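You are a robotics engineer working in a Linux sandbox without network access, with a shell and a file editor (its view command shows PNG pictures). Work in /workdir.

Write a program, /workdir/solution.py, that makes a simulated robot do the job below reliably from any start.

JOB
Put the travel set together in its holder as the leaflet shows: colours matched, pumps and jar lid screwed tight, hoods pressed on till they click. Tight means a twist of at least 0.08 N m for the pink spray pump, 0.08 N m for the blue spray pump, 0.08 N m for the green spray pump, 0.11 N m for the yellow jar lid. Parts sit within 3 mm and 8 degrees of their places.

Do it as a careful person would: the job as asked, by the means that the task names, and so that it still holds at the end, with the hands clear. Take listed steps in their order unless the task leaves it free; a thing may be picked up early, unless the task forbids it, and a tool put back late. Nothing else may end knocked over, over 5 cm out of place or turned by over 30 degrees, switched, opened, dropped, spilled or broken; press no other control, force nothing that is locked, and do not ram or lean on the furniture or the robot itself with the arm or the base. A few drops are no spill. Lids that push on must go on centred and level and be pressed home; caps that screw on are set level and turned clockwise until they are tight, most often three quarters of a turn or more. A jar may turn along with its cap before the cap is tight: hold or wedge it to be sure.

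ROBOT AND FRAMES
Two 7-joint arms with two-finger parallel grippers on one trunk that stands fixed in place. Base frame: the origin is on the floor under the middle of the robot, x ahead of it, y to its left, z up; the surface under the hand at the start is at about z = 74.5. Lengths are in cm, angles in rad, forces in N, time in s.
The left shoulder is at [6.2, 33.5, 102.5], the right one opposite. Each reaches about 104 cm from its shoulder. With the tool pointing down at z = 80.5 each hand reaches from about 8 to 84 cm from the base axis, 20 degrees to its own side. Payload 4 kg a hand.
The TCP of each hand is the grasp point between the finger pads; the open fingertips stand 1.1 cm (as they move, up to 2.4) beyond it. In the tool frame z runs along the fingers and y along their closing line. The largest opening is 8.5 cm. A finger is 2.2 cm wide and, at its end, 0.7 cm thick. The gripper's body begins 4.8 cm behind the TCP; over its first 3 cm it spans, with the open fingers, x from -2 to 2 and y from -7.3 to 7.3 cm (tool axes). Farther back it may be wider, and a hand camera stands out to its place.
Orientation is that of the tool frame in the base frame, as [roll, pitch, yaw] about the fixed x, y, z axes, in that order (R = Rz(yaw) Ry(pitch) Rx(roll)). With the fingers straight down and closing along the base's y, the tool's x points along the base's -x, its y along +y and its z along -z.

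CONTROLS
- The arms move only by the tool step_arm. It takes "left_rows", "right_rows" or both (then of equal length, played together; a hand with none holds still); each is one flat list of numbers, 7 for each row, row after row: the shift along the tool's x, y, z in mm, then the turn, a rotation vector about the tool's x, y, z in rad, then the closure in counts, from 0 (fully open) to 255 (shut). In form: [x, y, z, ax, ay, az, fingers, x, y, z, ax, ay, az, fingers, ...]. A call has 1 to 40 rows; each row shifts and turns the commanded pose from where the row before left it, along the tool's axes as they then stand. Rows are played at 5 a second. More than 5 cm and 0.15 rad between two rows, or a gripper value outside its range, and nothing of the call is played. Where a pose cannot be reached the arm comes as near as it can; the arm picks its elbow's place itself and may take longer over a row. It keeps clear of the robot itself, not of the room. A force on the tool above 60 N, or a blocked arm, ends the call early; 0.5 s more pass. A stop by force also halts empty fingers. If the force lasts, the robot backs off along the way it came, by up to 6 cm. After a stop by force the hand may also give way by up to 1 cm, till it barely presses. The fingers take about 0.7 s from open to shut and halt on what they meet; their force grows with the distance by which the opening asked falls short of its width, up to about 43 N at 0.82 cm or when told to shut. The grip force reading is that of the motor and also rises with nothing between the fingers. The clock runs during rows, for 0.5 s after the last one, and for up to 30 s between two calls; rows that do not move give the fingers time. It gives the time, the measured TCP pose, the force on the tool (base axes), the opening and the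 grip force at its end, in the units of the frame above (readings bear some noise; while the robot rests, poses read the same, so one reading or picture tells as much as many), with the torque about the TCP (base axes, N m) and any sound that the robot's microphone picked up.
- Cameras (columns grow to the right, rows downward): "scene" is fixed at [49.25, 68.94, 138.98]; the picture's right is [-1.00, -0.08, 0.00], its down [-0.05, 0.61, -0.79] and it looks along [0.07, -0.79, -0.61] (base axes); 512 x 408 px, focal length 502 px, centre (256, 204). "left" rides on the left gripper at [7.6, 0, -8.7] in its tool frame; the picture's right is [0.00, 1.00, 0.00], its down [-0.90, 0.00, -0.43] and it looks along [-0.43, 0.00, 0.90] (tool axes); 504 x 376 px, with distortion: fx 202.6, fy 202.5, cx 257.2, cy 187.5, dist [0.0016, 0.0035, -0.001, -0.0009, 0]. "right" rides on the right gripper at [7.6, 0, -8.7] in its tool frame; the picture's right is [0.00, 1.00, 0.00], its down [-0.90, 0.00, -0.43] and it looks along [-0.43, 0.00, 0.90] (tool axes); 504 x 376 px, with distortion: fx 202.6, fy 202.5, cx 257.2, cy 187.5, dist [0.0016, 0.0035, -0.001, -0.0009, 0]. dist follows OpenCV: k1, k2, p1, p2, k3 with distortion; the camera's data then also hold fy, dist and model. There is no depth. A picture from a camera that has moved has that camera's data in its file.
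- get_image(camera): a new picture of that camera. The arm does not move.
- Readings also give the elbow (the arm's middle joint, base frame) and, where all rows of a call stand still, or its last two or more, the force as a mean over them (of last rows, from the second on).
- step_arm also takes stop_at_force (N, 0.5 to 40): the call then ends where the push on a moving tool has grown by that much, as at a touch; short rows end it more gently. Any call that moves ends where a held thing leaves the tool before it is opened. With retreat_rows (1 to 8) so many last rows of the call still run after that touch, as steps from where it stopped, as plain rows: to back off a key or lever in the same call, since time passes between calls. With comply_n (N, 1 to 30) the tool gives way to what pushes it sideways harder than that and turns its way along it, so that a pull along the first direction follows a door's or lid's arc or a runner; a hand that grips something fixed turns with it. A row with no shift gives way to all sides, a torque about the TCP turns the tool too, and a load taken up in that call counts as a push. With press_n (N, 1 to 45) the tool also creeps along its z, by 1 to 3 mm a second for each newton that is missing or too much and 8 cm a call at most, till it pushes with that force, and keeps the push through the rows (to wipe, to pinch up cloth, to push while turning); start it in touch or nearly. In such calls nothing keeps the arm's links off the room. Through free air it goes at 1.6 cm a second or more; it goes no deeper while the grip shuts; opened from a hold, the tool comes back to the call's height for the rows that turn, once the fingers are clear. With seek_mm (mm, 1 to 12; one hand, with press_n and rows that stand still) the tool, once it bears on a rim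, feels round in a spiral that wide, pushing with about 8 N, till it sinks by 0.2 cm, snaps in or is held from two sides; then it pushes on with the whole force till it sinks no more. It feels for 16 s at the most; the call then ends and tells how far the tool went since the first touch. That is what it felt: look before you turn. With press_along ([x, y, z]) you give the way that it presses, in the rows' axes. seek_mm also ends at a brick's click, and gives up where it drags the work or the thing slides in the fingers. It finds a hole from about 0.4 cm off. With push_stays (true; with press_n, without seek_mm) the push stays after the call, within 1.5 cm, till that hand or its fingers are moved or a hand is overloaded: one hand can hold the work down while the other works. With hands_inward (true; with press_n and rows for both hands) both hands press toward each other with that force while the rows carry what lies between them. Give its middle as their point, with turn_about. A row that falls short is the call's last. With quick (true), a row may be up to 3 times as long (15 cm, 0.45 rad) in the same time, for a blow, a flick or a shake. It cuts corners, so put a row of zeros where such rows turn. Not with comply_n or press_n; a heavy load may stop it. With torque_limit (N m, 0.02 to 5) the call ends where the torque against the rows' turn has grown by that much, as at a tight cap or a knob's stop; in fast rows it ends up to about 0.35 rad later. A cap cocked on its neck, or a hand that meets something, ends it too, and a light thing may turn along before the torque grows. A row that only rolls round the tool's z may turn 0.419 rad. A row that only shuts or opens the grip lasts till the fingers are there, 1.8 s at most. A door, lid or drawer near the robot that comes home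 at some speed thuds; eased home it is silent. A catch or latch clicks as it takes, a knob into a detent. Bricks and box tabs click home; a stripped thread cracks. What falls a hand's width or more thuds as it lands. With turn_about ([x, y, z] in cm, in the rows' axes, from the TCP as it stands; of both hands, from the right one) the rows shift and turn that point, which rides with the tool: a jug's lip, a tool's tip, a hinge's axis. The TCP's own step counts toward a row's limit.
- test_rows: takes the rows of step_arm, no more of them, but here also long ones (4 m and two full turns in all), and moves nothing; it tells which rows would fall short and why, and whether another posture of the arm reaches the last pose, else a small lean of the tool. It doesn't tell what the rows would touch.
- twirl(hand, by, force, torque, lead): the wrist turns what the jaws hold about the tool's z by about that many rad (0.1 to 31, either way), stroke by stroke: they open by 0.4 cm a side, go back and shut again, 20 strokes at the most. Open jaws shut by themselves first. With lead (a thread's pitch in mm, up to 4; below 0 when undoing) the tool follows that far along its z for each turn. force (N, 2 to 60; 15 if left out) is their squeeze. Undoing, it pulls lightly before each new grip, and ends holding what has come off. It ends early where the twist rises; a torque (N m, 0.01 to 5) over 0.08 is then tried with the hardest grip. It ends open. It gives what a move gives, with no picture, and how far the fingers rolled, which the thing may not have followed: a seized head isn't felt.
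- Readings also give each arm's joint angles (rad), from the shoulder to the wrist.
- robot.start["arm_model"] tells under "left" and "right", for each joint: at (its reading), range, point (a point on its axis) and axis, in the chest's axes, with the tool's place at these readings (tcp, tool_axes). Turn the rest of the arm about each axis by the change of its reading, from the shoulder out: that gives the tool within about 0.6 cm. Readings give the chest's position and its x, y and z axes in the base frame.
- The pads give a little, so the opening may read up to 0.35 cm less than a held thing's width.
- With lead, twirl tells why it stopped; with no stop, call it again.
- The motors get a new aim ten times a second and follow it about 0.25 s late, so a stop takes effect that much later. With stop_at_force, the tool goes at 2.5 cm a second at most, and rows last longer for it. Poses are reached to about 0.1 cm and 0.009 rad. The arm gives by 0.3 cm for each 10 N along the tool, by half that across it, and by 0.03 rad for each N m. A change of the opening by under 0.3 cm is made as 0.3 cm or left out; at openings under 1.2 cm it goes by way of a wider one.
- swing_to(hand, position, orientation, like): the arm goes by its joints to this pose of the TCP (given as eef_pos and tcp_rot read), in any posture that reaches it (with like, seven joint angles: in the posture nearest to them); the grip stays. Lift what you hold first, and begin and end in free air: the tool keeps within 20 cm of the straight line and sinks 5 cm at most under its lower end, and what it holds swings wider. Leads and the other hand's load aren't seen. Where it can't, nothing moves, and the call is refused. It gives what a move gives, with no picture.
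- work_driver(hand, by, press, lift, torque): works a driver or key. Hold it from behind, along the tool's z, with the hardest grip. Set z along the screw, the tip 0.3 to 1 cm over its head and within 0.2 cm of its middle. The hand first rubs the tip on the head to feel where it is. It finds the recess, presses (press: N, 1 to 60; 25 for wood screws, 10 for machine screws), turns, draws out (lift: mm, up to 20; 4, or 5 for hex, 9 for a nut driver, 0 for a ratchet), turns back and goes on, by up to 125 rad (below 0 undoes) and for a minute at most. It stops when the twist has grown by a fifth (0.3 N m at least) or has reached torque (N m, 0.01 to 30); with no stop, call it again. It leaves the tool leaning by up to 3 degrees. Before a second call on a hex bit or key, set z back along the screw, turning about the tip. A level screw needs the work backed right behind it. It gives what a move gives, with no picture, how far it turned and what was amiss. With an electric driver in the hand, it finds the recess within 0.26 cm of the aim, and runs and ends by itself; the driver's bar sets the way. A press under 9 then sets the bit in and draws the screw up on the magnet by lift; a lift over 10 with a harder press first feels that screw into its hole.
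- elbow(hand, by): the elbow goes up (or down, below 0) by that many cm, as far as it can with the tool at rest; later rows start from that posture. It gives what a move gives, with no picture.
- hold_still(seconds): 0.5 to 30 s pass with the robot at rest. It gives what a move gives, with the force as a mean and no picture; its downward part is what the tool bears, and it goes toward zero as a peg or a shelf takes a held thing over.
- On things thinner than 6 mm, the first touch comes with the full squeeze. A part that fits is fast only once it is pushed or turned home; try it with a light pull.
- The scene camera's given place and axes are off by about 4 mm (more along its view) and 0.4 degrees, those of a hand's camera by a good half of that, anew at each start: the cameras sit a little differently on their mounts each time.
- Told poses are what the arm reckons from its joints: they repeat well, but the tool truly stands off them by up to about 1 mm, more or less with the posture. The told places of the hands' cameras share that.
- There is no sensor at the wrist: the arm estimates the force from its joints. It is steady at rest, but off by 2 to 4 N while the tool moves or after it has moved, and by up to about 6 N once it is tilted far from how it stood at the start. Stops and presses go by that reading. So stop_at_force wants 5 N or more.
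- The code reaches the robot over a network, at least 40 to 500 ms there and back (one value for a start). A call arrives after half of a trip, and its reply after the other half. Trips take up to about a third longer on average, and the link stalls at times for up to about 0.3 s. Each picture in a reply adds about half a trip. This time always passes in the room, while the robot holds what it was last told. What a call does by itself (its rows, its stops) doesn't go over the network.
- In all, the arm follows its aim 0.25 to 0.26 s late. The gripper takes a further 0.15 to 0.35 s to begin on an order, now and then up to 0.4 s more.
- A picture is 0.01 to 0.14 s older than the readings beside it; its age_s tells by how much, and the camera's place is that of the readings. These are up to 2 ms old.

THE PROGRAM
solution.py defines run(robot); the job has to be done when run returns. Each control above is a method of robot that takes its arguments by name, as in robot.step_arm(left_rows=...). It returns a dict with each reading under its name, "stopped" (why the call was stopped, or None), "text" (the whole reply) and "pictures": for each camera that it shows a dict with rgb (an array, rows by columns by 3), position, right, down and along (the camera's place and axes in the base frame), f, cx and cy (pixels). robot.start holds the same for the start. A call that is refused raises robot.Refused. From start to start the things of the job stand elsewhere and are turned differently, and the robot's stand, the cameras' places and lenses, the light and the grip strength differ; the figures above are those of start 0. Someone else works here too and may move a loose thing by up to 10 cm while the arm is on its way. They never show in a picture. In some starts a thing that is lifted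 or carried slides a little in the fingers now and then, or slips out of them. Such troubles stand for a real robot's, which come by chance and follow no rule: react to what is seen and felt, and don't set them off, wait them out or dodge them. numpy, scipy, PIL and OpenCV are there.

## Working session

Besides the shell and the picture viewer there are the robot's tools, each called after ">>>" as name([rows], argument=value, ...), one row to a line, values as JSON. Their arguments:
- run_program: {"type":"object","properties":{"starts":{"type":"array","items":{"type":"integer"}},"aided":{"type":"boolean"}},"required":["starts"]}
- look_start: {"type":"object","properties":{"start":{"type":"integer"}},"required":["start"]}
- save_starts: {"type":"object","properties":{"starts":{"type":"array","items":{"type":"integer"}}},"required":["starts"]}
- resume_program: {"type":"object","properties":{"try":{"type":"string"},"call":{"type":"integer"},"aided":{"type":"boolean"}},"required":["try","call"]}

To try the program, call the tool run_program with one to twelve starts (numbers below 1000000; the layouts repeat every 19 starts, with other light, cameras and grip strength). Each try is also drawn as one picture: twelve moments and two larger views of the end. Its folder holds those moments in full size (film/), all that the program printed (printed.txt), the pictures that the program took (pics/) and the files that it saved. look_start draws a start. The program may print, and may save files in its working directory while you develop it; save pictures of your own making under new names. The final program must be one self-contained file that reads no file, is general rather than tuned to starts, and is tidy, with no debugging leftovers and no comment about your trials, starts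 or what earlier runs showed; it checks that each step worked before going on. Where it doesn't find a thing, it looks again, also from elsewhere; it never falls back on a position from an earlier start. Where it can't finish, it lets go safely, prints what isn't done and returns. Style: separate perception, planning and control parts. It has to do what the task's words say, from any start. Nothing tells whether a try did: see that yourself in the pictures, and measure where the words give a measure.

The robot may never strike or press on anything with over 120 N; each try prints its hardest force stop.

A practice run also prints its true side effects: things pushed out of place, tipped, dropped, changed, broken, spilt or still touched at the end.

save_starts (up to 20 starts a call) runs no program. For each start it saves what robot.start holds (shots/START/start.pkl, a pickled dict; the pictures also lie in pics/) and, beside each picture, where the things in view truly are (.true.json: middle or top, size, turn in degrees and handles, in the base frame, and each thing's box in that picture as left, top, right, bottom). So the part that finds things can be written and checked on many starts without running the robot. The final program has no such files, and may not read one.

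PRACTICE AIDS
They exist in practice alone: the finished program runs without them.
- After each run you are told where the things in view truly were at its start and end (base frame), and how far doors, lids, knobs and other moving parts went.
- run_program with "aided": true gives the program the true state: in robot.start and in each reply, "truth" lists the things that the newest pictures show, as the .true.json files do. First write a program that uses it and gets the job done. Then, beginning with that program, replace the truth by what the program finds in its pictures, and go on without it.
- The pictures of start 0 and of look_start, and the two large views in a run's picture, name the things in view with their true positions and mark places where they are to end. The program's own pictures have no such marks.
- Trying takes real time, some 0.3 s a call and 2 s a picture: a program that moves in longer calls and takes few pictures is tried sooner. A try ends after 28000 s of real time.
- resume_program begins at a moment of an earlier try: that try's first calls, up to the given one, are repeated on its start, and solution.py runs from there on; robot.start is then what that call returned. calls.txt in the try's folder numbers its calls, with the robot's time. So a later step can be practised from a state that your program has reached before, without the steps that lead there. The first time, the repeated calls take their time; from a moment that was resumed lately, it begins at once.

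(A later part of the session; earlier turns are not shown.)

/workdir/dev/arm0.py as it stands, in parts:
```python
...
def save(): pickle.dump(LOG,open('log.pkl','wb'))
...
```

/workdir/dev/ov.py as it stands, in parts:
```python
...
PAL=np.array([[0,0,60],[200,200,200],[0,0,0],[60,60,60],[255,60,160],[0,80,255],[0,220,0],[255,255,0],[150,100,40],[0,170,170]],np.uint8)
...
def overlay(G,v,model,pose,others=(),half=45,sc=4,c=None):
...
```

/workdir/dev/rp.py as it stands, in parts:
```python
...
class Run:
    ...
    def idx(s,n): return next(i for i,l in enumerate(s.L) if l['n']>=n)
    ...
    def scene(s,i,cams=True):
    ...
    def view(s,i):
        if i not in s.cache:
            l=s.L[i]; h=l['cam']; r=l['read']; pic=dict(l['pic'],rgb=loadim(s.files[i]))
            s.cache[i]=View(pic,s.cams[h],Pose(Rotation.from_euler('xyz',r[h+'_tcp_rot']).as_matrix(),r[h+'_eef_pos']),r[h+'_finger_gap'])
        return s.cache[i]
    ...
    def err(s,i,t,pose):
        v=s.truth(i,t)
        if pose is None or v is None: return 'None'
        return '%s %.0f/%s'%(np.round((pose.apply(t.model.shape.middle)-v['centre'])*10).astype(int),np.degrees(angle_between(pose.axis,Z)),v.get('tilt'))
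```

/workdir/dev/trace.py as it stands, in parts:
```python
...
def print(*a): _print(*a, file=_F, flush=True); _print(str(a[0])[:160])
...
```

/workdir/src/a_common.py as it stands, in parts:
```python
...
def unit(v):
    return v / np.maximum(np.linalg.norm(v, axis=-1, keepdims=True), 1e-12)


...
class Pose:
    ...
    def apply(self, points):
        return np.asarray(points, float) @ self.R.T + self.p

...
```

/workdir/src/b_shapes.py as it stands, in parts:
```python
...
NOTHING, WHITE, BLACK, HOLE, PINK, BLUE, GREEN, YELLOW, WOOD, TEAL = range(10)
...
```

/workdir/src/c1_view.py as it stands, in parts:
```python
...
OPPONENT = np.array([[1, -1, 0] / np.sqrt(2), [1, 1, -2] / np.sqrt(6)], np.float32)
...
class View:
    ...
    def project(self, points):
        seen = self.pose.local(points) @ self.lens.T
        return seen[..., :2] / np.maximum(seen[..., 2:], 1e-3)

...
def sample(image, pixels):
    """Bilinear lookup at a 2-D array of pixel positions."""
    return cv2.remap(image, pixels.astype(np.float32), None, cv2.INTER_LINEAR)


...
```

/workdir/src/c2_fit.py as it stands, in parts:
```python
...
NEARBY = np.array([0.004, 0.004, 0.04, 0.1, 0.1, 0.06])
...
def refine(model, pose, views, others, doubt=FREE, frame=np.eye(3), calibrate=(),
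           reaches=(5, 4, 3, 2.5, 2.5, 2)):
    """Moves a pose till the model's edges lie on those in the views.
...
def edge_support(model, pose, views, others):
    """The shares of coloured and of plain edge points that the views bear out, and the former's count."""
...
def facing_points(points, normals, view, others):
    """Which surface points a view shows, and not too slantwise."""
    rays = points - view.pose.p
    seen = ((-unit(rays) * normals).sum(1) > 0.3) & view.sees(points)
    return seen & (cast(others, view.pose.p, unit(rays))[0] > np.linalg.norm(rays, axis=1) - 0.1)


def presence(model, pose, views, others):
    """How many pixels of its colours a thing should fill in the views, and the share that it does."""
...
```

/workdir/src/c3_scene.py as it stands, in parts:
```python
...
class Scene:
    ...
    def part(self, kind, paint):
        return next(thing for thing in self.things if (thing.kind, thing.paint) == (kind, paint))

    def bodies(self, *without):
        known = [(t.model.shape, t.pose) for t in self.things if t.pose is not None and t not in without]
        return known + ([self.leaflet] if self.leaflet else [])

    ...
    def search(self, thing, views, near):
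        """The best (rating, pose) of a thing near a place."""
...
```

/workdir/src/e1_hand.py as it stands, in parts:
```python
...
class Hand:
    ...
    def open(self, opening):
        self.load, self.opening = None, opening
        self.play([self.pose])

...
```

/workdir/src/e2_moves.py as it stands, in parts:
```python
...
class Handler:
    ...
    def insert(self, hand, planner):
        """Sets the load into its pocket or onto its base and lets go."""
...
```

```bash
cd /workdir; grep -h heard runs/020_*/trace.txt | sed 's/.*heard//' | sort | uniq -c | cut -c1-150; for s in 2 3 6 10 7 9 8 17; do echo "--- $s"; python3 - <<E
import re
cur=None;seq=[]
for l in open('runs/020_start$s/trace.txt'):
    m=re.search(r'== (\w+ \w+)',l)
    if m:
        if seq: print(cur,'sum',sum(a for a,*_ in seq),' '.join('%s%d%s(%s)'%(p,a,'*'*s,t) for a,s,t,p in seq)[:420]); seq=[]
        cur=m.group(1)
    m=re.search(r'twist (-?\d+) (\w+) z (\S+) gap (\S+) T (\S+) ?(P?)',l)
    if m: seq.append((int(m.group(1)),m.group(2)=='True',m.group(5).replace('0.','.'),m.group(6)))
if seq: print(cur,'sum',sum(a for a,*_ in seq),' '.join('%s%d%s(%s)'%(p,a,'*'*s,t) for a,s,t,p in seq)[:420])
E
done
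```

```text
     19 ': 'snap'}
      1 ': 'thud', 'stopped in row 7 (right hand)': 'the held thing left the tool; the commanded pose is now the measured one'}
      1 ': 'thud', 'stopped in row 8 (left hand)': 'the held thing left the tool; the commanded pose is now the measured one'}
--- 2
pink pump sum 1060 148(.05) 148(.07) 148(-.04) 148(-.01) 109*(-.16) P17(.01) 14*(-.05) P17(.08) 22*(-.02) P17(.19) 17*(.01) P17(.07) 10*(.08) P17(.28) 19*(-.07) P16(.07) 5*(-.08) P17(.25) 28*(-.04) P17(.18) 23*(-.15) P17(.03) 48*(-.09) P4*(-.05) 3*(-.22) P14*(-.19)
blue pump sum 1232 148(-.04) 148(-.12) 12*(-.13) P17(-.05) 148(-.21) 53*(-.2) P17(-.07) 148(-.02) 31*(-.02) P17(.25) 42*(-.16) P8*(-.09) 12*(.0) P17(.21) 31*(-.03) P17(.13) 24*(.02) P17(.0) 16*(-.1) P17(.17) 2*(-.15) P17(.11) 13*(-.02) P17(.17) 24*(.03) P17(.18) 29*(-.25) P6*(-.1) 6*(-.07) P17(.14) 4*(.1) P17(.05) 24*(-.05) P17(.36) 2*(-.03) P17(.06) 24*(.12) P17(.15) 6*(-.16) P16(.13)
green pump sum 1280 83(-.06) 83(-.07) 83(-.04) 83(.02) 83(-.07) 83(-.12) 83(-.09) 82(-.04) 59*(-.09) P17(.06) 33*(-.02) P12*(-.12) 2*(-.13) P17(.04) 3*(.0) P17(.08) 3*(-.07) P17(.09) 5*(-.03) P17(-.01) 40*(-.02) P17(.08) 39*(-.03) P17(.19) 4*(-.07) P17(.1) 3*(-.13) P17(-.03) 34*(-.1) P17(.15) 2*(-.16) P17(.04) 4*(-.08) P17(.0) 3*(-.16) P17(.03) 3*(-.24) P17(.05) 40*(-.01) P12*(-.08) 5*(-.05) P17(.13) 39*(.03) P17(.38)
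blue pump sum 785 -11*(-.21) -26*(-.12) 18*(-.01) P17(.15) 39*(-.13) P14*(-.07) 4*(-.12) P17(-.09) 54*(.03) P16(.1) 24*(-.11) P11*(-.07) 33*(-.04) P17(.14) 26*(.07) P17(.09) 10*(-.08) P17(.1) 24*(.09) P17(.21) 24*(-.03) P17(.15) 25*(-.14) P13*(.05) 35*(-.03) P16(.25) 25*(-.11) P13*(-.14) 2*(-.11) P17(.14) 33*(-.05) P17(.16) 29*(-.01) P5*(-.05) 23*(-.02) P17(.24) 24*(.08) P17(.13) 27*(-.04) P17(.26) 35*(.08) P16(.26)
green pump sum 265 -15*(.05) -148(-.11) 145*(.05) P17(.14) 43*(.02) P17(.34) 21*(-.01) P17(.15) 21*(-.02) P16*(.06) 23*(.01) P17(.36) 35*(.03) P12*(.03) 27*(.01) P17(.28)
yellow lid sum 566 83(-.14) 83(-.16) 83(-.07) 83(-.1) 83(-.14) 83(-.13) 40*(-.19) P14*(-.27) 9*(-.17) P5*(-.13)
--- 3
pink pump sum 1239 148(-.06) 148(-.05) 148(-.2) 148(-.1) 134*(-.16) P17(.06) 4*(-.08) P11*(.06) 8*(-.06) P17(.05) 3*(.04) P17(.15) 4*(-.12) P17(.15) 4*(-.02) P17(.02) 3*(-.13) P17(.12) 5*(-.15) P10*(-.11) 5*(-.03) P17(.11) 7*(-.01) P17(.1) 5*(-.03) P17(.11) 4*(-.17) P11*(-.08) 5*(.0) P17(.09) 4*(-.04) P17(.09) 5*(-.04) P17(.15) 5*(-.15) P17(.13) 3*(-.14) P17(.2) 4*(-.07) P17(.15) 4*(-.13) P17(.22) 4*(-.07) P17(.13) 4*(-.05) P17(.15) 5*
blue pump sum 1252 77(-.12) 78(-.12) 78(-.07) 78(-.11) 77(-.08) 78(-.13) 78(-.03) 78(-.06) 78(-.12) 31*(-.12) P17(-.02) 4*(-.1) P17(.08) 5*(-.06) P17(.17) 23*(-.12) P17(-.02) 7*(-.06) P17(.21) 3*(-.17) P17(.11) 25*(.03) P17(.05) 23*(.02) P17(.35) 4*(-.07) P17(.06) 22*(-.18) P4*(-.06) 3*(-.15) P17(.04) 9*(-.14) P17(.1) 21*(-.03) P17(.07) 8*(-.06) P16(.28) 4*(-.18) P17(.08) 23*(-.1) P17(.17) 23*(-.11) P17(.08) 23*(-.1) P16*(-.09)
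green pump sum 1234 78(-.16) 77(-.27) 77(-.13) 78(-.13) 78(-.12) 78(-.21) 77(-.07) 77(-.06) 78(-.07) 20*(-.17) P17(.2) 3*(-.06) P17(.06) 24*(-.09) P17(.17) 2*(.01) P17(.05) 3*(-.16) P17(.11) 4*(-.09) P17(.08) 3*(-.18) P17(.03) 24*(-.12) P17(.12) 23*(-.12) P17(.18) 23*(-.19) P4*(-.1) 23*(-.12) P17(-.01) 24*(-.11) P17(.14) 5*(-.15) P17(.16) 7*(-.1) P17(.17) 6*(-.18) P17(.04) 22*(-.08) P17(.16) 23*(-.06) P17(.11) 4*(-.06) P17(.07)
pink pump sum 1085 -78(-.23) -78(-.16) 78(-.13) 70*(-.17) P17(-.01) 13*(-.17) P7*(-.07) 13*(-.07) P17(.08) 16*(-.19) P17(.1) 10*(-.15) P17(-.11) 13*(-.26) P17(.01) 9*(-.15) P17(.02) 4*(-.09) P17(.17) 10*(-.11) P17(.14) 39*(-.07) P3*(-.21) 9*(-.12) P17(.05) 9*(-.16) P17(.09) 9*(-.15) P5*(-.09) 8*(-.18) P17(.11) 9*(-.12) P17(.02) 9*(-.13) P17(.11) 11*(-.17) P17(.05) 9*(-.13) P17(.1) 13*(-.14) P17(.13) 9*(-.1) P17(.18) 9*(-.15) P17(-.02) 
blue pump sum 1095 -77(-.24) -78(-.19) 78(-.13) 77(-.07) 3*(-.24) P17(.0) 5*(-.2) P17(.04) 23*(-.07) P17(.07) 28*(-.01) P17(-.02) 21*(-.18) P7*(-.08) 17*(-.16) P17(.01) 24*(-.08) P17(.18) 2*(-.07) P17(-.06) 5*(-.28) P17(.0) 3*(-.11) P17(-.08) 22*(-.08) P17(.07) 3*(-.11) P17(-.06) 24*(-.05) P17(.32) 10*(-.05) P17(.13) 22*(-.1) P17(.19) 5*(-.17) P17(.06) 6*(-.09) P17(.14) 9*(-.13) P17(.2) 25*(-.07) P17(.17) 17*(.0) P17(.09) 8*(-.13) P17(
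green pump sum -1 -15*(-.16) -148(-.22) 75*(-.08) P17(-.23) 49*(-.1) P17(.01) 4*(-.2)
--- 6
pink pump sum 865 148(.01) 148(-.09) 147(-.05) 148(-.05) 129*(-.04) P17(.19) 5*(.12) P17(.31) 8*(-.04) P17(.2) 6*(.06) P17(.27) 7*(.0) P17(.18) 5*(-.04) P5*(.02) 7*(.05) P17(.26)
blue pump sum 1231 148(-.02) 148(.01) 148(-.03) 148(-.03) 145*(-.06) P17(.22) 1*(.07) P17(.12) 2*(.01) P17(.16) 2*(.01) P17(.08) 2*(-.07) P17(.11) 2*(-.02) P17(.06) 1*(-.02) P17(.23) 2*(-.01) P17(.13) 3*(-.02) P17(.22) 2*(.01) P17(.16) 1*(.0) P17(.11) 2*(-.06) P17(.21) 23*(-.06) P17(.19) 2*(.0) P17(.1) 2*(.1) P17(.1) 1*(-.05) P17(.07) 2*(-.09) P17(.08) 1*(-.05) P17(.14) 2*(-.01) P17(.1) 2*(-.02) P17(.16) 2*(.04) P17(.03) 2*(-.03) P17(.
green pump sum 834 78(-.18) 78(-.1) 78(-.17) 77(-.18) 78(-.08) 78(-.01) 78(-.06) 78(-.2) 77(-.01) 44*(-.03) P17(.17) 13*(-.09) P17(.13) 2*(-.05) P17(.26) 14*(-.1) P10*(-.11)
blue pump sum 861 -9*(-.09) -147(-.25) 148(-.04) 7*(-.2) P6*(-.19) 6*(-.12) P17(.0) 3*(-.06) P16(.23) 4*(-.08) P17(.09) 3*(-.11) P17(.15) 4*(-.04) P17(.24) 3*(-.08) P17(.11) 5*(-.11) P17(.15) 5*(-.18) P10*(-.2) 5*(-.14) P17(.14) 4*(.11) P17(.08) 35*(-.06) P17(.17) 5*(-.07) P17(.24) 3*(-.01) P17(.18) 2*(-.05) P17(.03) 3*(-.13) P7*(-.13) 3*(-.11) P17(.09) 1*(-.08) P17(.13) 5*(.0) P17(.15) 5*(-.13) P17(.14) 3*(-.05) P17(.03) 3*(-.08) P17
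yellow lid sum 565 83(-.31) 83(-.22) 83(-.14) 83(-.26) 82(-.07) 83(-.17) 54*(-.09) P3*(-.2) 4*(-.08) P7*(-.11)
--- 10
pink pump sum 757 148(-.03) 148(.05) 148(.02) 148(.04) 132*(.08) P17(.26) 14*(.06) P2*(.03)
blue pump sum 1231 148(.01) 148(-.01) 148(-.02) 148(.04) 142*(.07) P16(.3) 1*(-.08) P17(.16) 2*(-.11) P17(.1) 1*(-.05) P17(.15) 2*(-.04) P17(.15) 2*(.04) P16(.19) 1*(.03) P17(.16) 1*(-.04) P17(.18) 2*(.07) P17(.12) 1*(.03) P17(.2) 1*(-.05) P17(.2) 2*(-.04) P16(.14) 1*(-.02) P17(.16) 1*(-.01) P17(.14) 1*(.02) P17(.17) 2*(-.04) P17(.24) 1*(.0) P17(.16) 2*(.04) P17(.22) 2*(-.03) P17(.12) 2*(-.04) P17(.21) 2*(.02) P17(.17) 2*(.01) P17(.17)
green pump sum 774 68(-.05) 68(.02) 68(-.09) 68(.0) 68(-.04) 68(-.05) 68(.03) 68(.15) 67(.0) 67(-.02) 46*(-.03) P17(.05) 7*(-.04) P4*(.0) 5*(.08) P17(.3)
blue pump sum 704 -148(-.08) -148(-.01) 148(.04) 146*(.04) P3*(.04) 5*(-.03) P17(.29) 1*(-.08) P8*(.14) 3*(-.03) P17(.15) 2*(.03) P17(.15) 2*(.07) P17(.08) 4*(-.02) P17(.15) 2*(-.01) P17(.32) 2*(.11) P17(.19) 2*(-.04) P17(.16) 2*(-.02) P17(.14) 2*(.04) P17(.29) 2*(.06) P17(.25) 3*(.0) P17(.15) 8*(-.03) P17(.26) 2*(-.02) P17(.2) 4*(.05) P17(.16) 3*(.0) P17(.11) 2*(-.06) P16(.23) 27*(.02) P16(.28) 3*(-.08) P17(.04) 1*(.1) P17(.24) 2*(.0
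yellow lid sum 554 57(.05) 58(-.03) 37*(-.06) P17(.14) 58(.04) 58(.16) 58(.06) 58(.05) 58(.03) 58(.09) 15*(.11) P15*(.09) 2*(.09) P5*(.06)
--- 7
pink pump sum 1208 148(-.13) 148(.02) 148(.03) 148(-.07) 148(.14) 9*(.02) P17(.21) 5*(-.02) P17(.15) 35*(-.05) P16*(-.01) 8*(.04) P17(.14) 35*(-.02) P16(.36) 4*(-.07) P17(.16) 4*(-.02) P17(.2) 36*(-.07) P13*(-.03) 7*(.0) P17(.06) 5*(-.06) P17(.14) 33*(.0) P4*(.07) 7*(.01) P17(.18) 5*(.0) P17(.1) 38*(-.01) P13*(.1) 5*(-.02) P17(.28)
green pump sum 771 148(.07) 148(-.02) 148(.06) 147(.09) 147*(.05) P9*(.01) 7*(.06) P17(.26)
blue pump sum 870 148(.0) 148(.08) 148(-.05) 148(.07) 148(.25) 6*(.07) P17(.03) 2*(.02) P17(.1) 21*(-.02) P17(.27) 33*(.07) P17(.28)
yellow lid sum 585 83(.22) 82(.3) P17(.14) 82(.18) 44*(.17) P17(.19) 83(.11) 83(.11) 70*(.21) P8*(.29) 7*(.38) P9*(.28)
--- 9
blue pump sum 959 148(.16) 148(.07) 148(.05) 147(.03) 148(.13) 19*(.07) P17(.19) 19*(.06) P16(.14) 17*(.01) P17(.11) 39*(.1) P17(.2) 19*(.04) P17(.39) 18*(.04) P5*(.22)
pink pump sum 869 148(.21) 148(.22) 148(.12) 148(.21) 147(.3) P17(.33) 9*(.26) P17(.14) 30*(.09) P17(.34) 36*(.04) P4*(.08)
green pump sum 1064 148(.12) 148(.07) 148(.33) P17(.19) 53*(.11) P8*(.15) 107*(.38) P17(.16) 147(.5) P17(.22) 18*(.16) P17(.39) 31*(.12) P17(.18) 59*(.25) P17(.16) 28*(.17) P17(.28) 33*(.15) P17(.33)
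yellow lid sum 556 83(.22) 83(.08) 83(.16) 83(.16) 83(.07) 83(.26) P17(.29) 25*(.13) P16*(.25)
--- 8
blue pump sum 960 148(.01) 148(.09) 148(.02) 148(.18) 126*(.03) P17(.24) 31*(.09) P17(.2) 2*(.09) P17(.24) 4*(.11) P17(.22) 3*(.02) P17(.17) 31*(.11) P17(.37) 4*(.14) P17(.19) 4*(.15) P17(.27) 10*(.15) P17(.26)
green pump sum 788 148(.06) 148(.19) 148(.17) 148(.11) 145*(.17) P17(.3) 17*(.21) P17(.36)
yellow lid sum 562 83(.12) 83(.13) 83(.16) 83(.17) 83(.12) 83(.1) 39*(.23) P17(.41) 4*(-.01) P4*(.05)
--- 17
pink pump sum 744 148(-.21) 148(-.12) 148(-.1) 148(-.24) 127*(-.25) P8*(-.08) 3*(-.1) P14*(-.17)
green pump sum 748 148(.04) 148(.18) 148(.06) 148(.01) 133*(.05) P15*(.09) 4*(.03) P4*(.1)
yellow lid sum 558 83(.13) 83(.05) 83(.06) 83(-.01) 83(-.07) 83(.07) 37*(-.02) P9*(.15) 1*(.15) P4*(.06) 3*(.06) P6*(.08)
```

```bash
cd /workdir; F='s/np.float64//g; s/array//g'; grep -v twist runs/020_start8/trace.txt | sed "$F" | cut -c1-190 | grep -n "pink bottle" | head -20;  grep -v twist runs/020_start8/trace.txt | sed "$F" | cut -c1-190 | sed -n 1,40p
```

```text
3:  96.1 #74 == pink bottle 0.0
6: 141.1 #86     drift pink bottle (([ 0.36,  0.7 , -0.14]), ([-0. ,  0. ,  0.5])) err [0 0 0] tilt 90/90
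7: 145.6 #88     drift pink bottle (([-0.11,  1.23, -0.12]), ([-0. , -0. ,  0.9])) err [0 1 0] tilt 90/90
13: 187.8 #115     drift pink bottle None 
14: 187.8 #115   !! setback the pink bottle is no longer where it was ['run', 'run', 'assemble', 'advance', 'bring', 'pick', 'sight']
15:pink bottle: the pink bottle is no longer where it was
47: 319.8 #206 == pink bottle 0.6
50: 340.6 #218     drift pink bottle None 
51: 340.6 #218   !! setback the pink bottle is no longer where it was ['run', 'run', 'assemble', 'advance', 'bring', 'pick', 'sight']
52:pink bottle: the pink bottle is no longer where it was
53: 352.3 #227   set err [-1  1  0] tilt 0/0 pink bottle LOOSE UNFAST 
54: 352.3 #227 == pink bottle 1.2
57: 369.6 #239     drift pink bottle None 
58: 369.6 #239   !! setback the pink bottle is no longer where it was ['run', 'run', 'assemble', 'advance', 'bring', 'pick', 'sight']
59:pink bottle: the pink bottle is no longer where it was
60: 381.2 #248   set err [0 1 0] tilt 0/0 pink bottle LOOSE UNFAST 
61: 381.2 #248 == pink bottle 1.7999999999999998
67: 407.1 #265     drift pink bottle None 
68: 407.1 #265   !! setback the pink bottle is no longer where it was ['run', 'run', 'assemble', 'advance', 'bring', 'pick', 'sight']
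69:pink bottle: the pink bottle is no longer where it was
  96.1 #74     drift holder (([-0.31, -0.35,  0.08]), ([ 0.1,  0. , -0.1])) err [1 0 0] tilt 0/0
  96.1 #74 stock leaflet [] [(([ 0.02,  0.32, -0.03]), ([-0.08,  0.13,  0.23])), (([ 0.43,  0.01, -0.03]), ([-0.22,  0.02, -0.08]))] cpu 49
  96.1 #74 == pink bottle 0.0
 134.4 #83   located [36.53 29.85 76.11] [-0.88  0.47  0.  ] err [ 0 -1  0] tilt 90/90
 134.4 #83   plan ('left', (4.2), 'w3.2+1.9', 'tilt 0 yaw -28', 'RELAY')
 141.1 #86     drift pink bottle (([ 0.36,  0.7 , -0.14]), ([-0. ,  0. ,  0.5])) err [0 0 0] tilt 90/90
 145.6 #88     drift pink bottle (([-0.11,  1.23, -0.12]), ([-0. , -0. ,  0.9])) err [0 1 0] tilt 90/90
 156.1 #95     in hand None pred err [-1  0  0] tilt 90/90 fit 
 159.3 #98     in hand None pred err [0 1 2] tilt 90/87 fit 
 169.8 #101     touch True left [-0.02  0.04  1.52] F [0.5, 0.7, 0.5]
 182.1 #112   located [36.86 -2.94 76.11] [-1.   -0.02  0.  ] err [1 1 0] tilt 90/90
 182.1 #112   plan ('left', (5.7), 'w3.2+1.9', 'tilt 45 yaw 1', '')
 187.8 #115     drift pink bottle None 
 187.8 #115   !! setback the pink bottle is no longer where it was ['run', 'run', 'assemble', 'advance', 'bring', 'pick', 'sight']
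pink bottle: the pink bottle is no longer where it was
 197.3 #124   set err [0 1 0] tilt 0/0 blue bottle LOOSE UNFAST err [0 1 0] tilt 90/90
 197.3 #124 == blue bottle 0.0
 207.1 #133   located [39.76  9.73 76.11] [-0.89 -0.45  0.  ] err [0 1 0] tilt 90/90
 207.1 #133   plan ('left', (5.8), 'w3.2+1.9', 'tilt 45 yaw 27', '')
 212.8 #136     drift blue bottle (([ 0.56,  0.42, -0.1 ]), ([-0.,  0.,  0.])) err [1 2 0] tilt 90/90
 217.8 #138     drift blue bottle (([ 0.21,  0.36, -0.21]), ([-0. ,  0. , -0.3])) err [0 1 0] tilt 90/90
 217.8 #139     step_arm {'the left forearm leant on something, up to 4 N': ''}
 219.2 #140     step_arm {'the left forearm leant on something, up to 5 N': ''}
 226.9 #145     in hand None pred err [ 0  1 -1] tilt 90/90 fit 
 233.5 #148     in hand None pred err [ 1  1 -1] tilt 0/0 fit 
 233.5 #148     drift holder (([ 0.95, -0.42,  0.25]), ([-0., -0., -0.])) err [1 1 0] tilt 0/0
 239.3 #150     in hand None pred err [1 1 0] tilt 0/0 fit 
 239.3 #150     drift holder (([ 0.38, -0.49,  1.41]), ([-0.1,  0.2, -0.1])) err [1 1 2] tilt 0/0
 239.3 #150     feel tilt 45 yaw -171
 248.9 #155     touch True left [ 0.03 -0.03  0.55] F [1.6, 1.7, 1.4]
 260.9 #166     seated? blue bottle px 544 share 0.97 [ 0.34 -0.79  0.45] tilt 0.5
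 260.9 #166   set err [0 1 0] tilt 0/0 blue bottle seated fast err [-1  0  0] tilt 0/0
 260.9 #166 == green bottle 0.0
 271.1 #175   located [63.34 37.29 80.  ] [-0. -0.  1.] err [-1  0  0] tilt 0/0
 271.1 #175   plan ('left', (3.0), 'w3.2+1.9', 'tilt 0 yaw 20', '')
 276.5 #178     drift green bottle (([0., 0., 0.]), ([0., 0., 0.])) err [-1  0  0] tilt 0/0
 279.6 #180     drift green bottle (([-0.35,  0.39,  0.3 ]), ([-0. , -0. , -0.6])) err [-1  0  0] tilt 0/0
 289.4 #187     in hand None pred err [-1  0  0] tilt 0/0 fit 
 295.9 #190     in hand None pred err [0 1 1] tilt 0/0 fit 
 295.9 #190     drift holder (([ 0.03, -0.35, -0.13]), ([ 0. , -0. , -0.1])) err [-1  0  0] tilt 0/0
```

```bash
cd /workdir; cat dev/ov.py | head -40; cat > tmp/a.py <<'E'
import sys; sys.path.insert(0,'/workdir/dev')
from rp import *
R=Run('020_start8'); ims=[]
for n in (115,218,239,265):
    i=R.idx(n); S=R.scene(i); v=R.view(i); t=S.part('bottle',PINK); o=S.bodies(t)
    p=refine(t.model,t.pose,[v],o,NEARBY,reaches=(5,4,3,2.5,2))
    print(n,presence(t.model,p,[v],o),presence(t.model,t.pose,[v],o),np.linalg.norm(p.apply(t.model.anchor)-t.centre),R.err(i,t,t.pose))
    ims.append(v.rgb); ims.append(np.array(PAL,np.uint8)[v.paints])
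from PIL import Image
Image.fromarray(np.vstack([np.hstack(ims[0:2]),np.hstack(ims[2:4])])).save('tmp/a.png')
E
python3 tmp/a.py
```

```text
import sys; sys.path.insert(0,'/workdir/dev')
import glob
def build(*names):
    g={}
    for f in sorted(glob.glob('/workdir/src/*.py')):
        if not names or f.split('/')[-1][0] in names: exec(compile(open(f).read(),f,'exec'),g)
    return g
import numpy as np, cv2
PAL=np.array([[0,0,60],[200,200,200],[0,0,0],[60,60,60],[255,60,160],[0,80,255],[0,220,0],[255,255,0],[150,100,40],[0,170,170]],np.uint8)
def mkviews(G,L,cams=None):
    cams=cams or {h:G['Camera']() for h in('left','right')}
    V=[]
    for l in L:
        h=l['cam']; r=l['read']
        if h=='scene': continue
        v=G['View'](l['pic'],cams[h],G['Pose'](G['Rotation'].from_euler('xyz',r[h+'_tcp_rot']).as_matrix(),r[h+'_eef_pos']),r[h+'_finger_gap'])
        v.tag=l['tag']; v.hand=h; V.append(v)
    return V,cams
def overlay(G,v,model,pose,others=(),half=45,sc=4,c=None):
    o=G['Outline'](model,pose,v,list(others),2.5)
    c=v.project(pose.apply(model.shape.middle) if c is None else c); x0,y0=np.clip(np.round(c).astype(int),0,[503,375])-half
    im=np.pad(v.rgb,((half+1,half+1),(half+1,half+1),(0,0)))[y0+half+1:y0+3*half+1,x0+half+1:x0+3*half+1]
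    im=cv2.resize(im,None,fx=sc,fy=sc,interpolation=cv2.INTER_CUBIC)
    im=np.clip(im*(140/max(60,np.percentile(im,75))),0,255).astype(np.uint8)
    for p,s,k in zip(o.pixels,o.support(),o.paints):
        q=((p-[x0,y0]+0.5)*sc-0.5)*16
        cv2.circle(im,(int(q[0]),int(q[1])),10,(255,0,0) if s<0.4 else ((0,255,255) if k==1 else (255,255,255)),-1,cv2.LINE_AA,4)
    return im
def tpose(G,t): return G['Pose'](G['rot'](G['Z']*np.radians(t['yaw'])),np.r_[t['centre'][:2],t['foot_top_z'][0]])
115 (np.float64(388.9032648692098), np.float64(0.37632873309995657)) (np.float64(390.03157463158345), np.float64(0.313557039758135)) 0.10161445263598945 [1 1 0] 90/90
218 (np.float64(372.09648695103925), np.float64(0.0)) (np.float64(372.73652146047965), np.float64(0.0)) 0.03677879532264827 [0 0 0] 90/90
239 (np.float64(367.484159473059), np.float64(0.0)) (np.float64(367.69916914673377), np.float64(0.0)) 0.021128568867310297 [1 1 0] 90/90
265 (np.float64(364.257323608925), np.float64(0.0)) (np.float64(363.4742726283056), np.float64(0.0)) 0.0773165363085731 [0 1 0] 90/90
```

View /workdir/tmp/a.png

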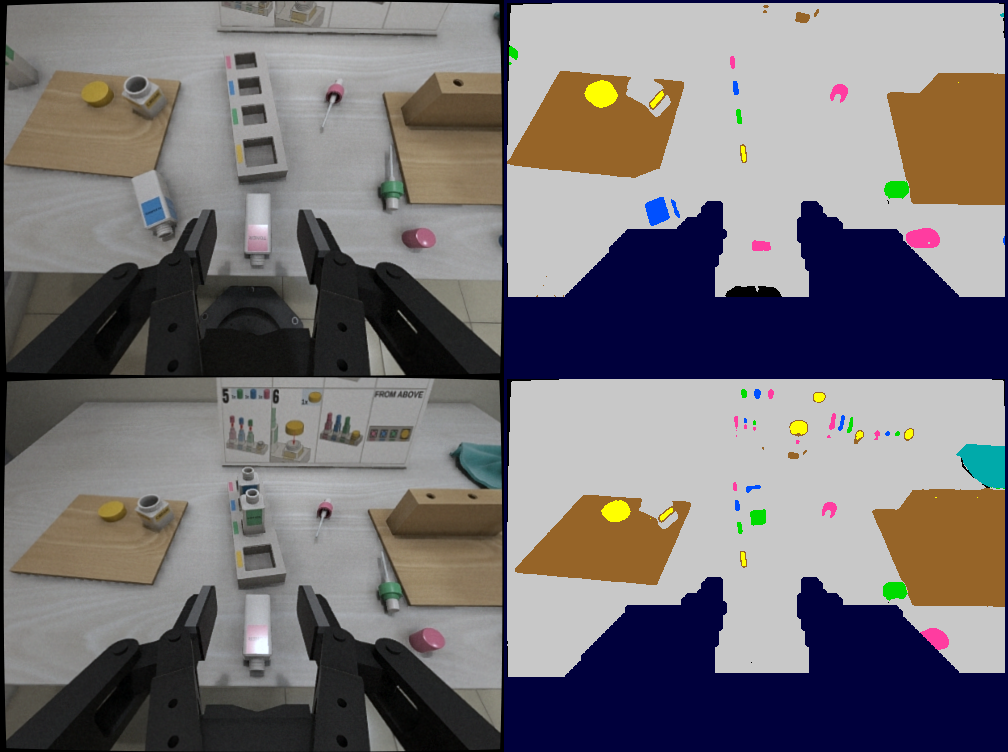

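```bash
cd /workdir; cat > tmp/a.py <<'E'
import sys; sys.path.insert(0,'/workdir/dev')
from rp import *
R=Run('020_start8'); ims=[]
for n in (115,218,239,265):
    i=R.idx(n); S=R.scene(i); v=R.view(i); t=S.part('bottle',PINK); o=S.bodies(t)
    p=refine(t.model,t.pose,[v],o,NEARBY,reaches=(5,4,3,2.5,2))
    pts,ar=p.apply(t.model.patches[PINK][0]),t.model.patches[PINK][1]@p.R.T
    seen=facing_points(pts,unit(ar),v,o+[(t.model.shape,p)])
    c=sample(v.rgb,v.project(pts[seen])[None])[0].astype(float)
    light=c.mean(1); ch=c@OPPONENT.T/(light[:,None]+3)
    print(n,np.percentile(light,(5,50,95)),'sat',np.percentile(np.linalg.norm(ch,axis=1),(5,50,95)),'hue',np.percentile(np.degrees(np.arctan2(ch[:,1],ch[:,0])),(5,50,95)),'median light',np.median(v.rgb[v.paints==WHITE]),np.percentile(v.rgb[v.paints==WHITE],95),edge_support(t.model,p,[v],o))
    ims.append(overlay(G,v,t.model,p,o,50,3))
from PIL import Image
Image.fromarray(np.hstack(ims)).save('tmp/a.png')
E
python3 tmp/a.py; F='s/np.float64//g; s/array//g'; grep -v twist runs/020_start8/trace.txt | sed "$F" | cut -c1-190 | grep -A14 "== green hood"
```

```text
115 [146.23 169.33 236.15] sat [0.04 0.1  0.2 ] hue [-68.81  -4.51   6.16] median light 149.0 172.0 (np.float64(0.47997206639710466), np.float64(0.5586153500037202), 46)
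218 [178.58 221.33 251.  ] sat [0.04 0.06 0.13] hue [-150.    -37.85   -3.07] median light 143.0 166.0 (np.float64(0.0), np.float64(0.5964642261168018), 40)
239 [176.42 212.67 248.55] sat [0.04 0.06 0.13] hue [-135.15  -31.82   -3.2 ] median light 140.0 163.0 (np.float64(0.0), np.float64(0.6483035038279379), 40)
265 [177.05 212.33 246.88] sat [0.05 0.07 0.12] hue [-141.45  -32.84   -1.63] median light 139.0 168.0 (np.float64(0.0), np.float64(0.4991188024862257), 40)
1247.7 #780 == green hood 0.0
1259.3 #789   located [ 38.44 -43.04  75.8 ] [ 0. -0.  1.] err [-1 -1  0] tilt 0/0
1259.3 #789   plan ('right', (3.1), 'w2.3+1.9', 'tilt 0 yaw -15', '')
1262.7 #792     drift green hood (([-0.18, -0.1 , -0.04]), ([ 0.,  0., -0.])) err [-1 -1  0] tilt 0/0
1267.6 #794     drift green hood (([-0.39,  0.31, -0.04]), ([ 0.,  0., -0.])) err [-1 -1  0] tilt 0/0
1277.3 #801     in hand None pred err [0 0 0] tilt 0/0 fit 
1277.3 #803     step_arm {'heard': 'thud', 'stopped in row 7 (right hand)': 'the held thing left the tool; the commanded pose is now the measured one'}
1280.0 #803   !! setback the green hood slipped out of the fingers ['insert', 'bring_over', 'go', 'travel', 'follow', 'play', 'call', 'lose_load']
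green hood: the green hood slipped out of the fingers
1289.1 #812   set err [1 0 0] tilt 0/0 green hood LOOSE UNFAST 
1289.1 #812 == green hood 0.6
1308.2 #830   located [44.97 -8.48 75.82] [1.   0.01 0.01] err [ 0 -1  1] tilt 90/89
1308.2 #830   plan ('right', (8.7), 'w2.3+0.7', 'tilt 1 yaw 0', 'RELAY')
1317.0 #833     drift green hood (([ 0.1 ,  0.01, -0.08]), ([-0.,  0.,  0.])) err [ 0 -1  1] tilt 90/89
1321.8 #835     drift green hood (([-0.67, -0.08,  0.06]), ([-0. ,  0. ,  0.1])) err [-1 -1  1] tilt 90/89
1330.6 #842     in hand None pred err [-1 -1  1] tilt 90/89 fit 
1337.1 #845     in hand None pred err [ 1 -1  2] tilt 90/89 fit 
1347.5 #848     touch True left [-0.01 -0.04  1.52] F [0.8, 0.0, 1.2]
1366.0 #861   located [53.83 15.25 76.45] [-1.   -0.02  0.  ] err [0 0 0] tilt 90/90
1366.0 #861   plan ('left', (6.4), 'w2.3+1.9', 'tilt 30 yaw -179', '')
1369.7 #864     drift green hood (([ 0.72, -0.28,  0.09]), ([ 0. ,  0. , -1.1])) err [1 0 0] tilt 90/90
1374.4 #866     drift green hood (([ 0.82, -0.6 ,  0.7 ]), ([ 0. ,  0. , -0.8])) err [1 0 0] tilt 90/90
1383.9 #873     in hand None pred err [0 0 0] tilt 90/90 fit 
1383.9 #875     step_arm {'heard': 'thud', 'stopped in row 8 (left hand)': 'the held thing left the tool; the commanded pose is now the measured one'}
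1386.7 #875   !! setback the green hood slipped out of the fingers ['insert', 'bring_over', 'go', 'travel', 'follow', 'play', 'call', 'lose_load']
--
1396.9 #884 == green hood 1.2
1416.9 #902   located [43.09  9.85 75.65] [-0.73 -0.68  0.  ] err [0 0 0] tilt 90/90
1416.9 #902   plan ('left', (6.3), 'w2.3+1.9', 'tilt 30 yaw -137', '')
1422.6 #905     drift green hood (([1.21, 0.69, 0.13]), ([-0. ,  0. , -0.4])) err [1 1 0] tilt 90/90
1427.6 #907     drift green hood (([1.48, 0.76, 0.85]), ([-0. ,  0. , -0.6])) err [1 1 0] tilt 90/90
1437.5 #914     in hand None pred err [1 2 0] tilt 90/90 fit 
1443.7 #917     in hand None pred err [ 0  0 -1] tilt 0/0 fit 
1443.7 #917     drift holder (([-0.17, -0.13, -0.1 ]), ([-0.1, -0.1,  0.3])) err [1 1 0] tilt 0/0
1445.6 #919     in hand None pred err [ 0  0 -2] tilt 0/1 fit 
1445.6 #919     drift holder (([-0.16, -0.1 , -0.26]), ([-0.1, -0.1,  0.5])) err [1 1 0] tilt 0/0
1445.6 #919     feel tilt 60 yaw 42
1455.1 #924     touch True left [0.03 0.02 0.57] F [2.1, 1.3, 1.6]
1461.7 #929     drift holder (([-0.72,  0.09,  0.48]), ([-0.1, -0. ,  0. ])) err [0 1 1] tilt 0/0
1470.5 #935     touch True left [0.07 0.01 0.91] F [0.6, -0.1, 2.5]
1472.3 #936     press 15.0 z 88.81
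```

```bash
cd /workdir; F='s/np.float64//g; s/array//g'; grep -v twist runs/020_start17/trace.txt | sed "$F" | cut -c1-200 | awk '/== pink pump/{f=1} f' | head -95
```

```text
 390.0 #244 == pink pump 0.0
 400.5 #253   located [ 42.63 -28.74  76.56] [ 0.03 -1.   -0.  ] err [ 0 -1  0] tilt 90/90
 400.5 #253   plan None
 400.5 #253   NUDGE ('right', ([ 41.67, -28.51,  80.21]), 'tilt 0 yaw -4', ([-2.38,  0.31,  0.  ]))
 407.5 #256     drift pink pump (([-0.22, -0.03,  0.03]), ([0. , 0. , 0.3])) err [-1 -1  0] tilt 90/90
 420.1 #262     touch True left [0.03 0.07 0.94] F [1.1, 0.0, 1.1]
 435.4 #273   located [ 41.89 -28.75  76.56] [ 0.02 -1.   -0.  ] err [ 0 -1  0] tilt 90/90
 435.4 #273   plan None
 435.4 #273   NUDGE ('right', ([ 41.67, -28.58,  80.19]), 'tilt 0 yaw -4', ([-2.38, -0.31,  0.  ]))
 442.3 #276     drift pink pump (([-0.04,  0.02,  0.01]), ([-0. , -0. ,  0.4])) err [-1 -1  0] tilt 90/90
 454.7 #282     touch True left [0.03 0.01 1.  ] F [1.1, 0.8, 0.3]
 471.5 #293   located [ 40.7  -28.84  76.56] [ 0.03 -1.   -0.  ] err [-1 -1  0] tilt 90/90
 471.5 #293   plan ('right', (14.9), 'w0.4+0.7', 'tilt 26 yaw -92', 'RELAY')
 480.6 #296     drift pink pump (([ 0.24,  0.23, -0.06]), ([-0. , -0. , -0.1])) err [0 0 0] tilt 90/90
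 485.5 #298     drift pink pump (([ 0.38,  0.27, -0.18]), ([-0. , -0. , -0.2])) err [ 0  0 -1] tilt 90/90
 495.0 #305     in hand None pred err [ 0 -1  0] tilt 90/89 fit 
 504.1 #308     in hand None pred err [0 0 0] tilt 90/89 fit 
 515.9 #311     touch True left [0.06 0.01 0.74] F [2.2, -0.4, 0.8]
 529.6 #322   located [39.68 -0.75 75.76] [-1.    0.01 -0.  ] err [ 0 -2  0] tilt 90/90
 529.6 #322   plan ('right', (7.4), 'w2.5+1.9', 'tilt 30 yaw -0', '')
 535.5 #325     drift pink pump (([-0.32,  0.31, -0.03]), ([ 0. ,  0. , -0.3])) err [ 0 -1  0] tilt 90/90
 540.9 #327     drift pink pump (([-0.65,  0.24, -0.03]), ([ 0. ,  0. , -0.2])) err [ 0 -2  0] tilt 90/90
 549.8 #333     in hand None pred err [0 0 0] tilt 90/90 fit 
 555.0 #336     in hand None pred err [0 0 1] tilt 0/0 fit 
 555.0 #336     drift holder (([ 1.14, -0.95, -0.32]), ([ 0.1,  0. , -0.1])) err [ 2 -3  0] tilt 0/0
 558.2 #338     in hand None pred err [0 0 0] tilt 0/0 fit 
 558.2 #338     drift holder (([ 1.12, -0.79, -0.25]), ([ 0.2, -0.1, -0.1])) err [ 2 -3  0] tilt 0/0
 558.2 #338     feel tilt 60 yaw -57
 573.2 #343     touch True left [-0.06  0.11  0.81] F [5.0, 1.5, 3.1]
 581.1 #348     drift holder (([-0.  , -0.05, -0.09]), ([ 0.1,  0.1, -0.2])) err [ 1 -2  0] tilt 0/0
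 706.5 #412     seated? pink pump px 1155 share 0.94 [-0.33  0.06 -4.81] tilt 0.1
 706.5 #412   set err [ 1 -2  0] tilt 0/0 pink pump seated fast err [ 0 -1 -1] tilt 0/0
 706.5 #412 == blue pump 0.0
 717.6 #421   located [ 31.05 -20.61  76.3 ] [-0.78  0.39 -0.48] err [-1 -1  1] tilt 119/117
 717.6 #421   plan ('right', (9.3), 'w0.4+1.9', 'tilt 34 yaw -27', 'RELAY')
 725.7 #424     drift blue pump (([-0.03,  0.2 , -0.  ]), ([-0. , -0. ,  0.1])) err [-1 -1  1] tilt 119/117
 730.0 #426     drift blue pump (([-0.13,  0.28,  0.05]), ([-0. , -0. , -0.2])) err [-1 -1  1] tilt 119/117
 740.1 #433     in hand None pred err [1 0 2] tilt 119/116 fit 
 743.7 #436     in hand None pred err [1 0 2] tilt 90/87 fit 
 755.6 #439     touch True left [0.02 0.01 0.79] F [0.2, -0.1, 0.5]
 768.5 #450   located [39.43 -1.09 75.76] [-1.   -0.02 -0.  ] err [ 0 -2  0] tilt 90/90
 768.5 #450   plan ('right', (7.4), 'w2.5+1.9', 'tilt 45 yaw -179', '')
 775.2 #453     drift blue pump (([-0.37, -0.32, -0.2 ]), ([ 0. , -0. , -0.4])) err [ 0 -2 -1] tilt 90/90
 780.5 #455     drift blue pump (([-0.72, -0.28,  0.49]), ([-0. ,  0. , -0.5])) err [-1 -2  0] tilt 90/90
 790.4 #462     in hand None pred err [-1  0 -1] tilt 90/90 fit 
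 797.7 #465     in hand ('SLID', ([-3.54,  0.51,  3.61]), (0.0)) pred err [ 1 -1  1] tilt 0/0 fit err [ 0 -1 -4] tilt 0/0
 800.1 #468     in hand None pred err [ 1 -1 -4] tilt 0/0 fit 
 800.1 #468     drift holder (([-0.45,  0.32, -0.11]), ([0., 0., 0.])) err [ 0 -1  0] tilt 0/0
 803.1 #470     in hand None pred err [ 0 -1 -4] tilt 0/0 fit 
 803.1 #470     drift holder (([-0.28,  0.34, -0.14]), ([ 0. , -0.1,  0. ])) err [ 1 -1  0] tilt 0/0
 803.1 #470     feel tilt 45 yaw -23
 819.0 #476     touch False left [-0.03  0.04  0.34] F [-1.6, -0.3, 4.8]
 819.0 #476   !! setback the blue pump did not go in ['assemble', 'advance', 'bring', 'deliver', 'insert', 'feel_in']
blue pump: the blue pump did not go in
 826.2 #479     in hand None pred err [ 4 -1  0] tilt 90/90 fit 
 837.1 #482     touch True left [ 0.   -0.01  1.54] F [-1.4, 0.4, 0.1]
 851.6 #493     seated? blue bottle px 641 share 0.05 [ 3.57 -0.32  0.17] tilt 2.6
 851.6 #493   set err [ 1 -2  0] tilt 0/0 green pump LOOSE UNFAST err [-1 -2  0] tilt 90/90
 851.6 #493 == green pump 0.0
 862.3 #502   located [33.06 -9.65 75.76] [ 0.76  0.65 -0.  ] err [-1 -1  0] tilt 90/90
 862.3 #502   plan ('right', (7.0), 'w2.5+1.9', 'tilt 30 yaw 40', '')
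 870.1 #505     drift green pump (([-0.03,  0.43, -0.14]), ([-0. ,  0. ,  0.1])) err [-1 -1 -1] tilt 90/90
 875.4 #507     drift green pump (([-0.06,  0.46,  0.36]), ([ 0. , -0. ,  0.1])) err [-1 -1  0] tilt 90/90
 885.1 #514     in hand None pred err [ 0 -1  0] tilt 90/90 fit 
 891.7 #517     in hand None pred err [ 0 -1 -1] tilt 0/0 fit 
 891.7 #517     drift holder (([-0.59,  0.28,  0.07]), ([-0. ,  0. , -0.2])) err [ 0 -1  0] tilt 0/0
 894.8 #519     in hand None pred err [ 1 -1 -1] tilt 0/0 fit 
 894.8 #519     drift holder (([-0.71,  0.38,  0.05]), ([ 0. ,  0.1, -0.2])) err [ 0 -1  0] tilt 0/0
 894.8 #519     feel tilt 60 yaw -22
 907.9 #524   !! setback step_arm was refused: row 1 steps farther than a row can; nothing moved ['deliver', 'insert', 'feel_in', 'touch', 'play', 'call']
green pump: step_arm was refused: row 1 steps farther than a row can; nothing moved
 915.2 #527     in hand None pred err [1 0 1] tilt 90/90 fit 
 926.5 #530     touch True left [0.05 0.   1.26] F [-0.5, 0.0, -0.4]
 939.5 #541   set err [ 1 -2  0] tilt 0/0 blue bottle LOOSE UNFAST err [ 1 -2  0] tilt 90/90
 939.5 #541 == blue bottle 0.6
 950.5 #550   located [42.59 -1.13 76.11] [-1.  0.  0.] err [ 1 -1  0] tilt 90/90
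 950.5 #550   plan ('left', (8.4), 'w3.2+1.9', 'tilt 30 yaw 180', 'RELAY')
 968.1 #555     drift blue bottle (([1.09, 0.35, 0.07]), ([-0. ,  0. , -0.4])) err [ 2 -1  0] tilt 90/90
 973.2 #557     drift blue bottle (([1.11, 0.15, 0.28]), ([-0. ,  0.1, -0.2])) err [ 2 -1  0] tilt 90/90
 983.3 #564     in hand None pred err [2 0 1] tilt 90/90 fit 
 990.4 #567     in hand None pred err [ 0  0 -1] tilt 0/0 fit 
 990.4 #568     step_arm {'left hand out of reach, approached as far as t': 'row 11 (row 11: the arm would meet the other arm; short by 0.5 cm and 0.0 rad)'}
 994.1 #568   !! setback the left hand did not get where it was sent ['run', 'run', 'assemble', 'advance', 'bring', 'set_down', 'approach']
blue bottle: the left hand did not get where it was sent
 996.3 #571     in hand None pred err [ 0  0 -1] tilt 0/1 fit 
1007.8 #574     touch True left [ 0.   -0.07  1.14] F [2.5, -1.8, -0.9]
1022.0 #585   set err [ 1 -1  0] tilt 0/0 blue bottle LOOSE UNFAST err [ 1  0 -1] tilt 0/0
1022.0 #585 == blue bottle 1.2
1039.3 #596   located [ 37.96 -21.14  80.8 ] [-0. -0.  1.] err [ 0 -1  0] tilt 0/0
1039.3 #596   plan ('right', (4.0), 'w3.2+1.9', 'tilt 0 yaw 90', '')
1045.0 #599     drift blue bottle (([ 0.38,  0.49, -0.1 ]), ([-0.1,  0. ,  0. ])) err [ 0 -1  0] tilt 0/0
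1048.1 #601     drift blue bottle (([ 0.48,  0.41, -0.17]), ([-0.1,  0. , -0.2])) err [ 0 -1  0] tilt 0/0
1057.9 #608     in hand None pred err [ 0 -1  0] tilt 0/0 fit 
1062.4 #611     in hand None pred err [0 0 0] tilt 0/0 fit 
1062.4 #611     drift holder (([-0.09, -0.46, -0.07]), ([ 0.,  0., -0.])) err [ 1 -2  0] tilt 0/0
```

```bash
cd /workdir; grep -E "^ *(47[0-7]|51[89]|52[0-5])\b" runs/020_start17/calls.txt | cut -c1-330; F='s/np.float64//g; s/array//g'; grep -h -B3 -A3 "setback" runs/020_start7/trace.txt runs/020_start9/trace.txt | grep -v twist | sed "$F" | cut -c1-220
```

```text
470 803.5 s get_image
471 805.1 s step_arm
472 806.3 s step_arm
473 807.4 s step_arm
474 816.2 s step_arm
475 817.8 s step_arm
476 819.0 s step_arm
477 819.5 s test_rows
518 894.8 s step_arm
519 895.1 s get_image
520 896.7 s step_arm
521 897.9 s step_arm
522 899.1 s step_arm
523 907.9 s step_arm
524 908.6 s test_rows
525 915.2 s step_arm
 452.9 #294     in hand None pred err [-1  0  0] tilt 90/90 fit 
 458.7 #297     in hand None pred err [1 1 1] tilt 0/0 fit 
 458.7 #297     drift holder None 
 458.7 #297   !! setback the holder is no longer where it was ['run', 'assemble', 'advance', 'bring', 'deliver', 'insert', 'sight']
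 531.5 #346   set err [0 0 0] tilt 0/0 pink pump LOOSE UNFAST 
 535.5 #349     in hand None pred err [ 0 -1  1] tilt 0/0 fit 
 535.5 #349     drift holder (([-0.27,  0.67, -0.33]), ([ 0. , -0. ,  0.3])) err [0 1 0] tilt 0/0
--
 869.1 #552   plan ('right', (7.8), 'w2.5+1.9', 'tilt 30 yaw 100', '')
 874.7 #555     drift blue pump (([ 0.2 ,  0.08, -0.05]), ([-0. , -0. , -0.4])) err [-1 -1  0] tilt 90/90
 874.7 #556     step_arm {'right hand out of reach, approached as far as ': 'row 12 (row 12: joint 1 at its end (1 is at the shoulder); short by 0.4 cm and 0.0 rad)'}
 878.2 #556   !! setback the right hand did not get where it was sent ['run', 'run', 'assemble', 'advance', 'bring', 'pick', 'approach']
blue pump: the right hand did not get where it was sent
 889.6 #565   set err [0 1 0] tilt 0/0 green pump LOOSE UNFAST err [0 1 2] tilt 93/90
 889.6 #565 == green pump 0.0
--
 392.4 #281   plan ('right', (7.4), 'w2.5+1.9', 'tilt 30 yaw 0', '')
 397.7 #284     drift pink pump (([-0.55, -0.01, -0.03]), ([ 0. ,  0. , -0.6])) err [1 1 0] tilt 90/90
 402.4 #286     drift pink pump None 
 402.4 #286   !! setback the pink pump is no longer where it was ['run', 'run', 'assemble', 'advance', 'bring', 'pick', 'sight']
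pink pump: the pink pump is no longer where it was
 411.4 #295   set err [0 0 0] tilt 0/0 blue pump LOOSE UNFAST err [2 1 0] tilt 90/90
 411.4 #295 == blue pump 0.0
--
 537.7 #376     in hand None pred err [1 1 0] tilt 90/90 fit 
 545.7 #379     in hand None pred err [-1  0  2] tilt 0/0 fit 
 545.7 #379     drift holder None 
 545.7 #379   !! setback the holder is no longer where it was ['run', 'assemble', 'advance', 'bring', 'deliver', 'insert', 'sight']
 568.5 #397   set err [0 0 0] tilt 0/0 blue pump LOOSE UNFAST 
 572.0 #400     in hand None pred err [-1  0  1] tilt 0/1 fit 
 572.0 #400     drift holder (([-0.65, -0.26,  0.02]), ([-0.1, -0.1, -0. ])) err [0 0 0] tilt 0/0
--
 872.5 #587   NUDGE ('right', ([ 55.91, -38.53,  80.17]), 'tilt 0 yaw -146', ([ 0.31, -2.38,  0.  ]))
 881.0 #590     drift green pump (([ 0.02, -0.06, -0.06]), ([-0. , -0. ,  0.3])) err [1 1 1] tilt 90/88
 892.0 #596     touch True left [ 0.06 -0.03  1.03] F [-0.2, -1.9, 1.0]
 897.7 #598   !! setback no grip takes the green pump to its place ['_run_code', '<module>', 'run', 'run', 'assemble', 'advance', 'bring']
green pump: no grip takes the green pump to its place
 906.1 #607   set err [0 0 0] tilt 0/0 pink pump LOOSE UNFAST err [1 0 0] tilt 90/90
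 906.1 #607 == pink pump 0.6
```

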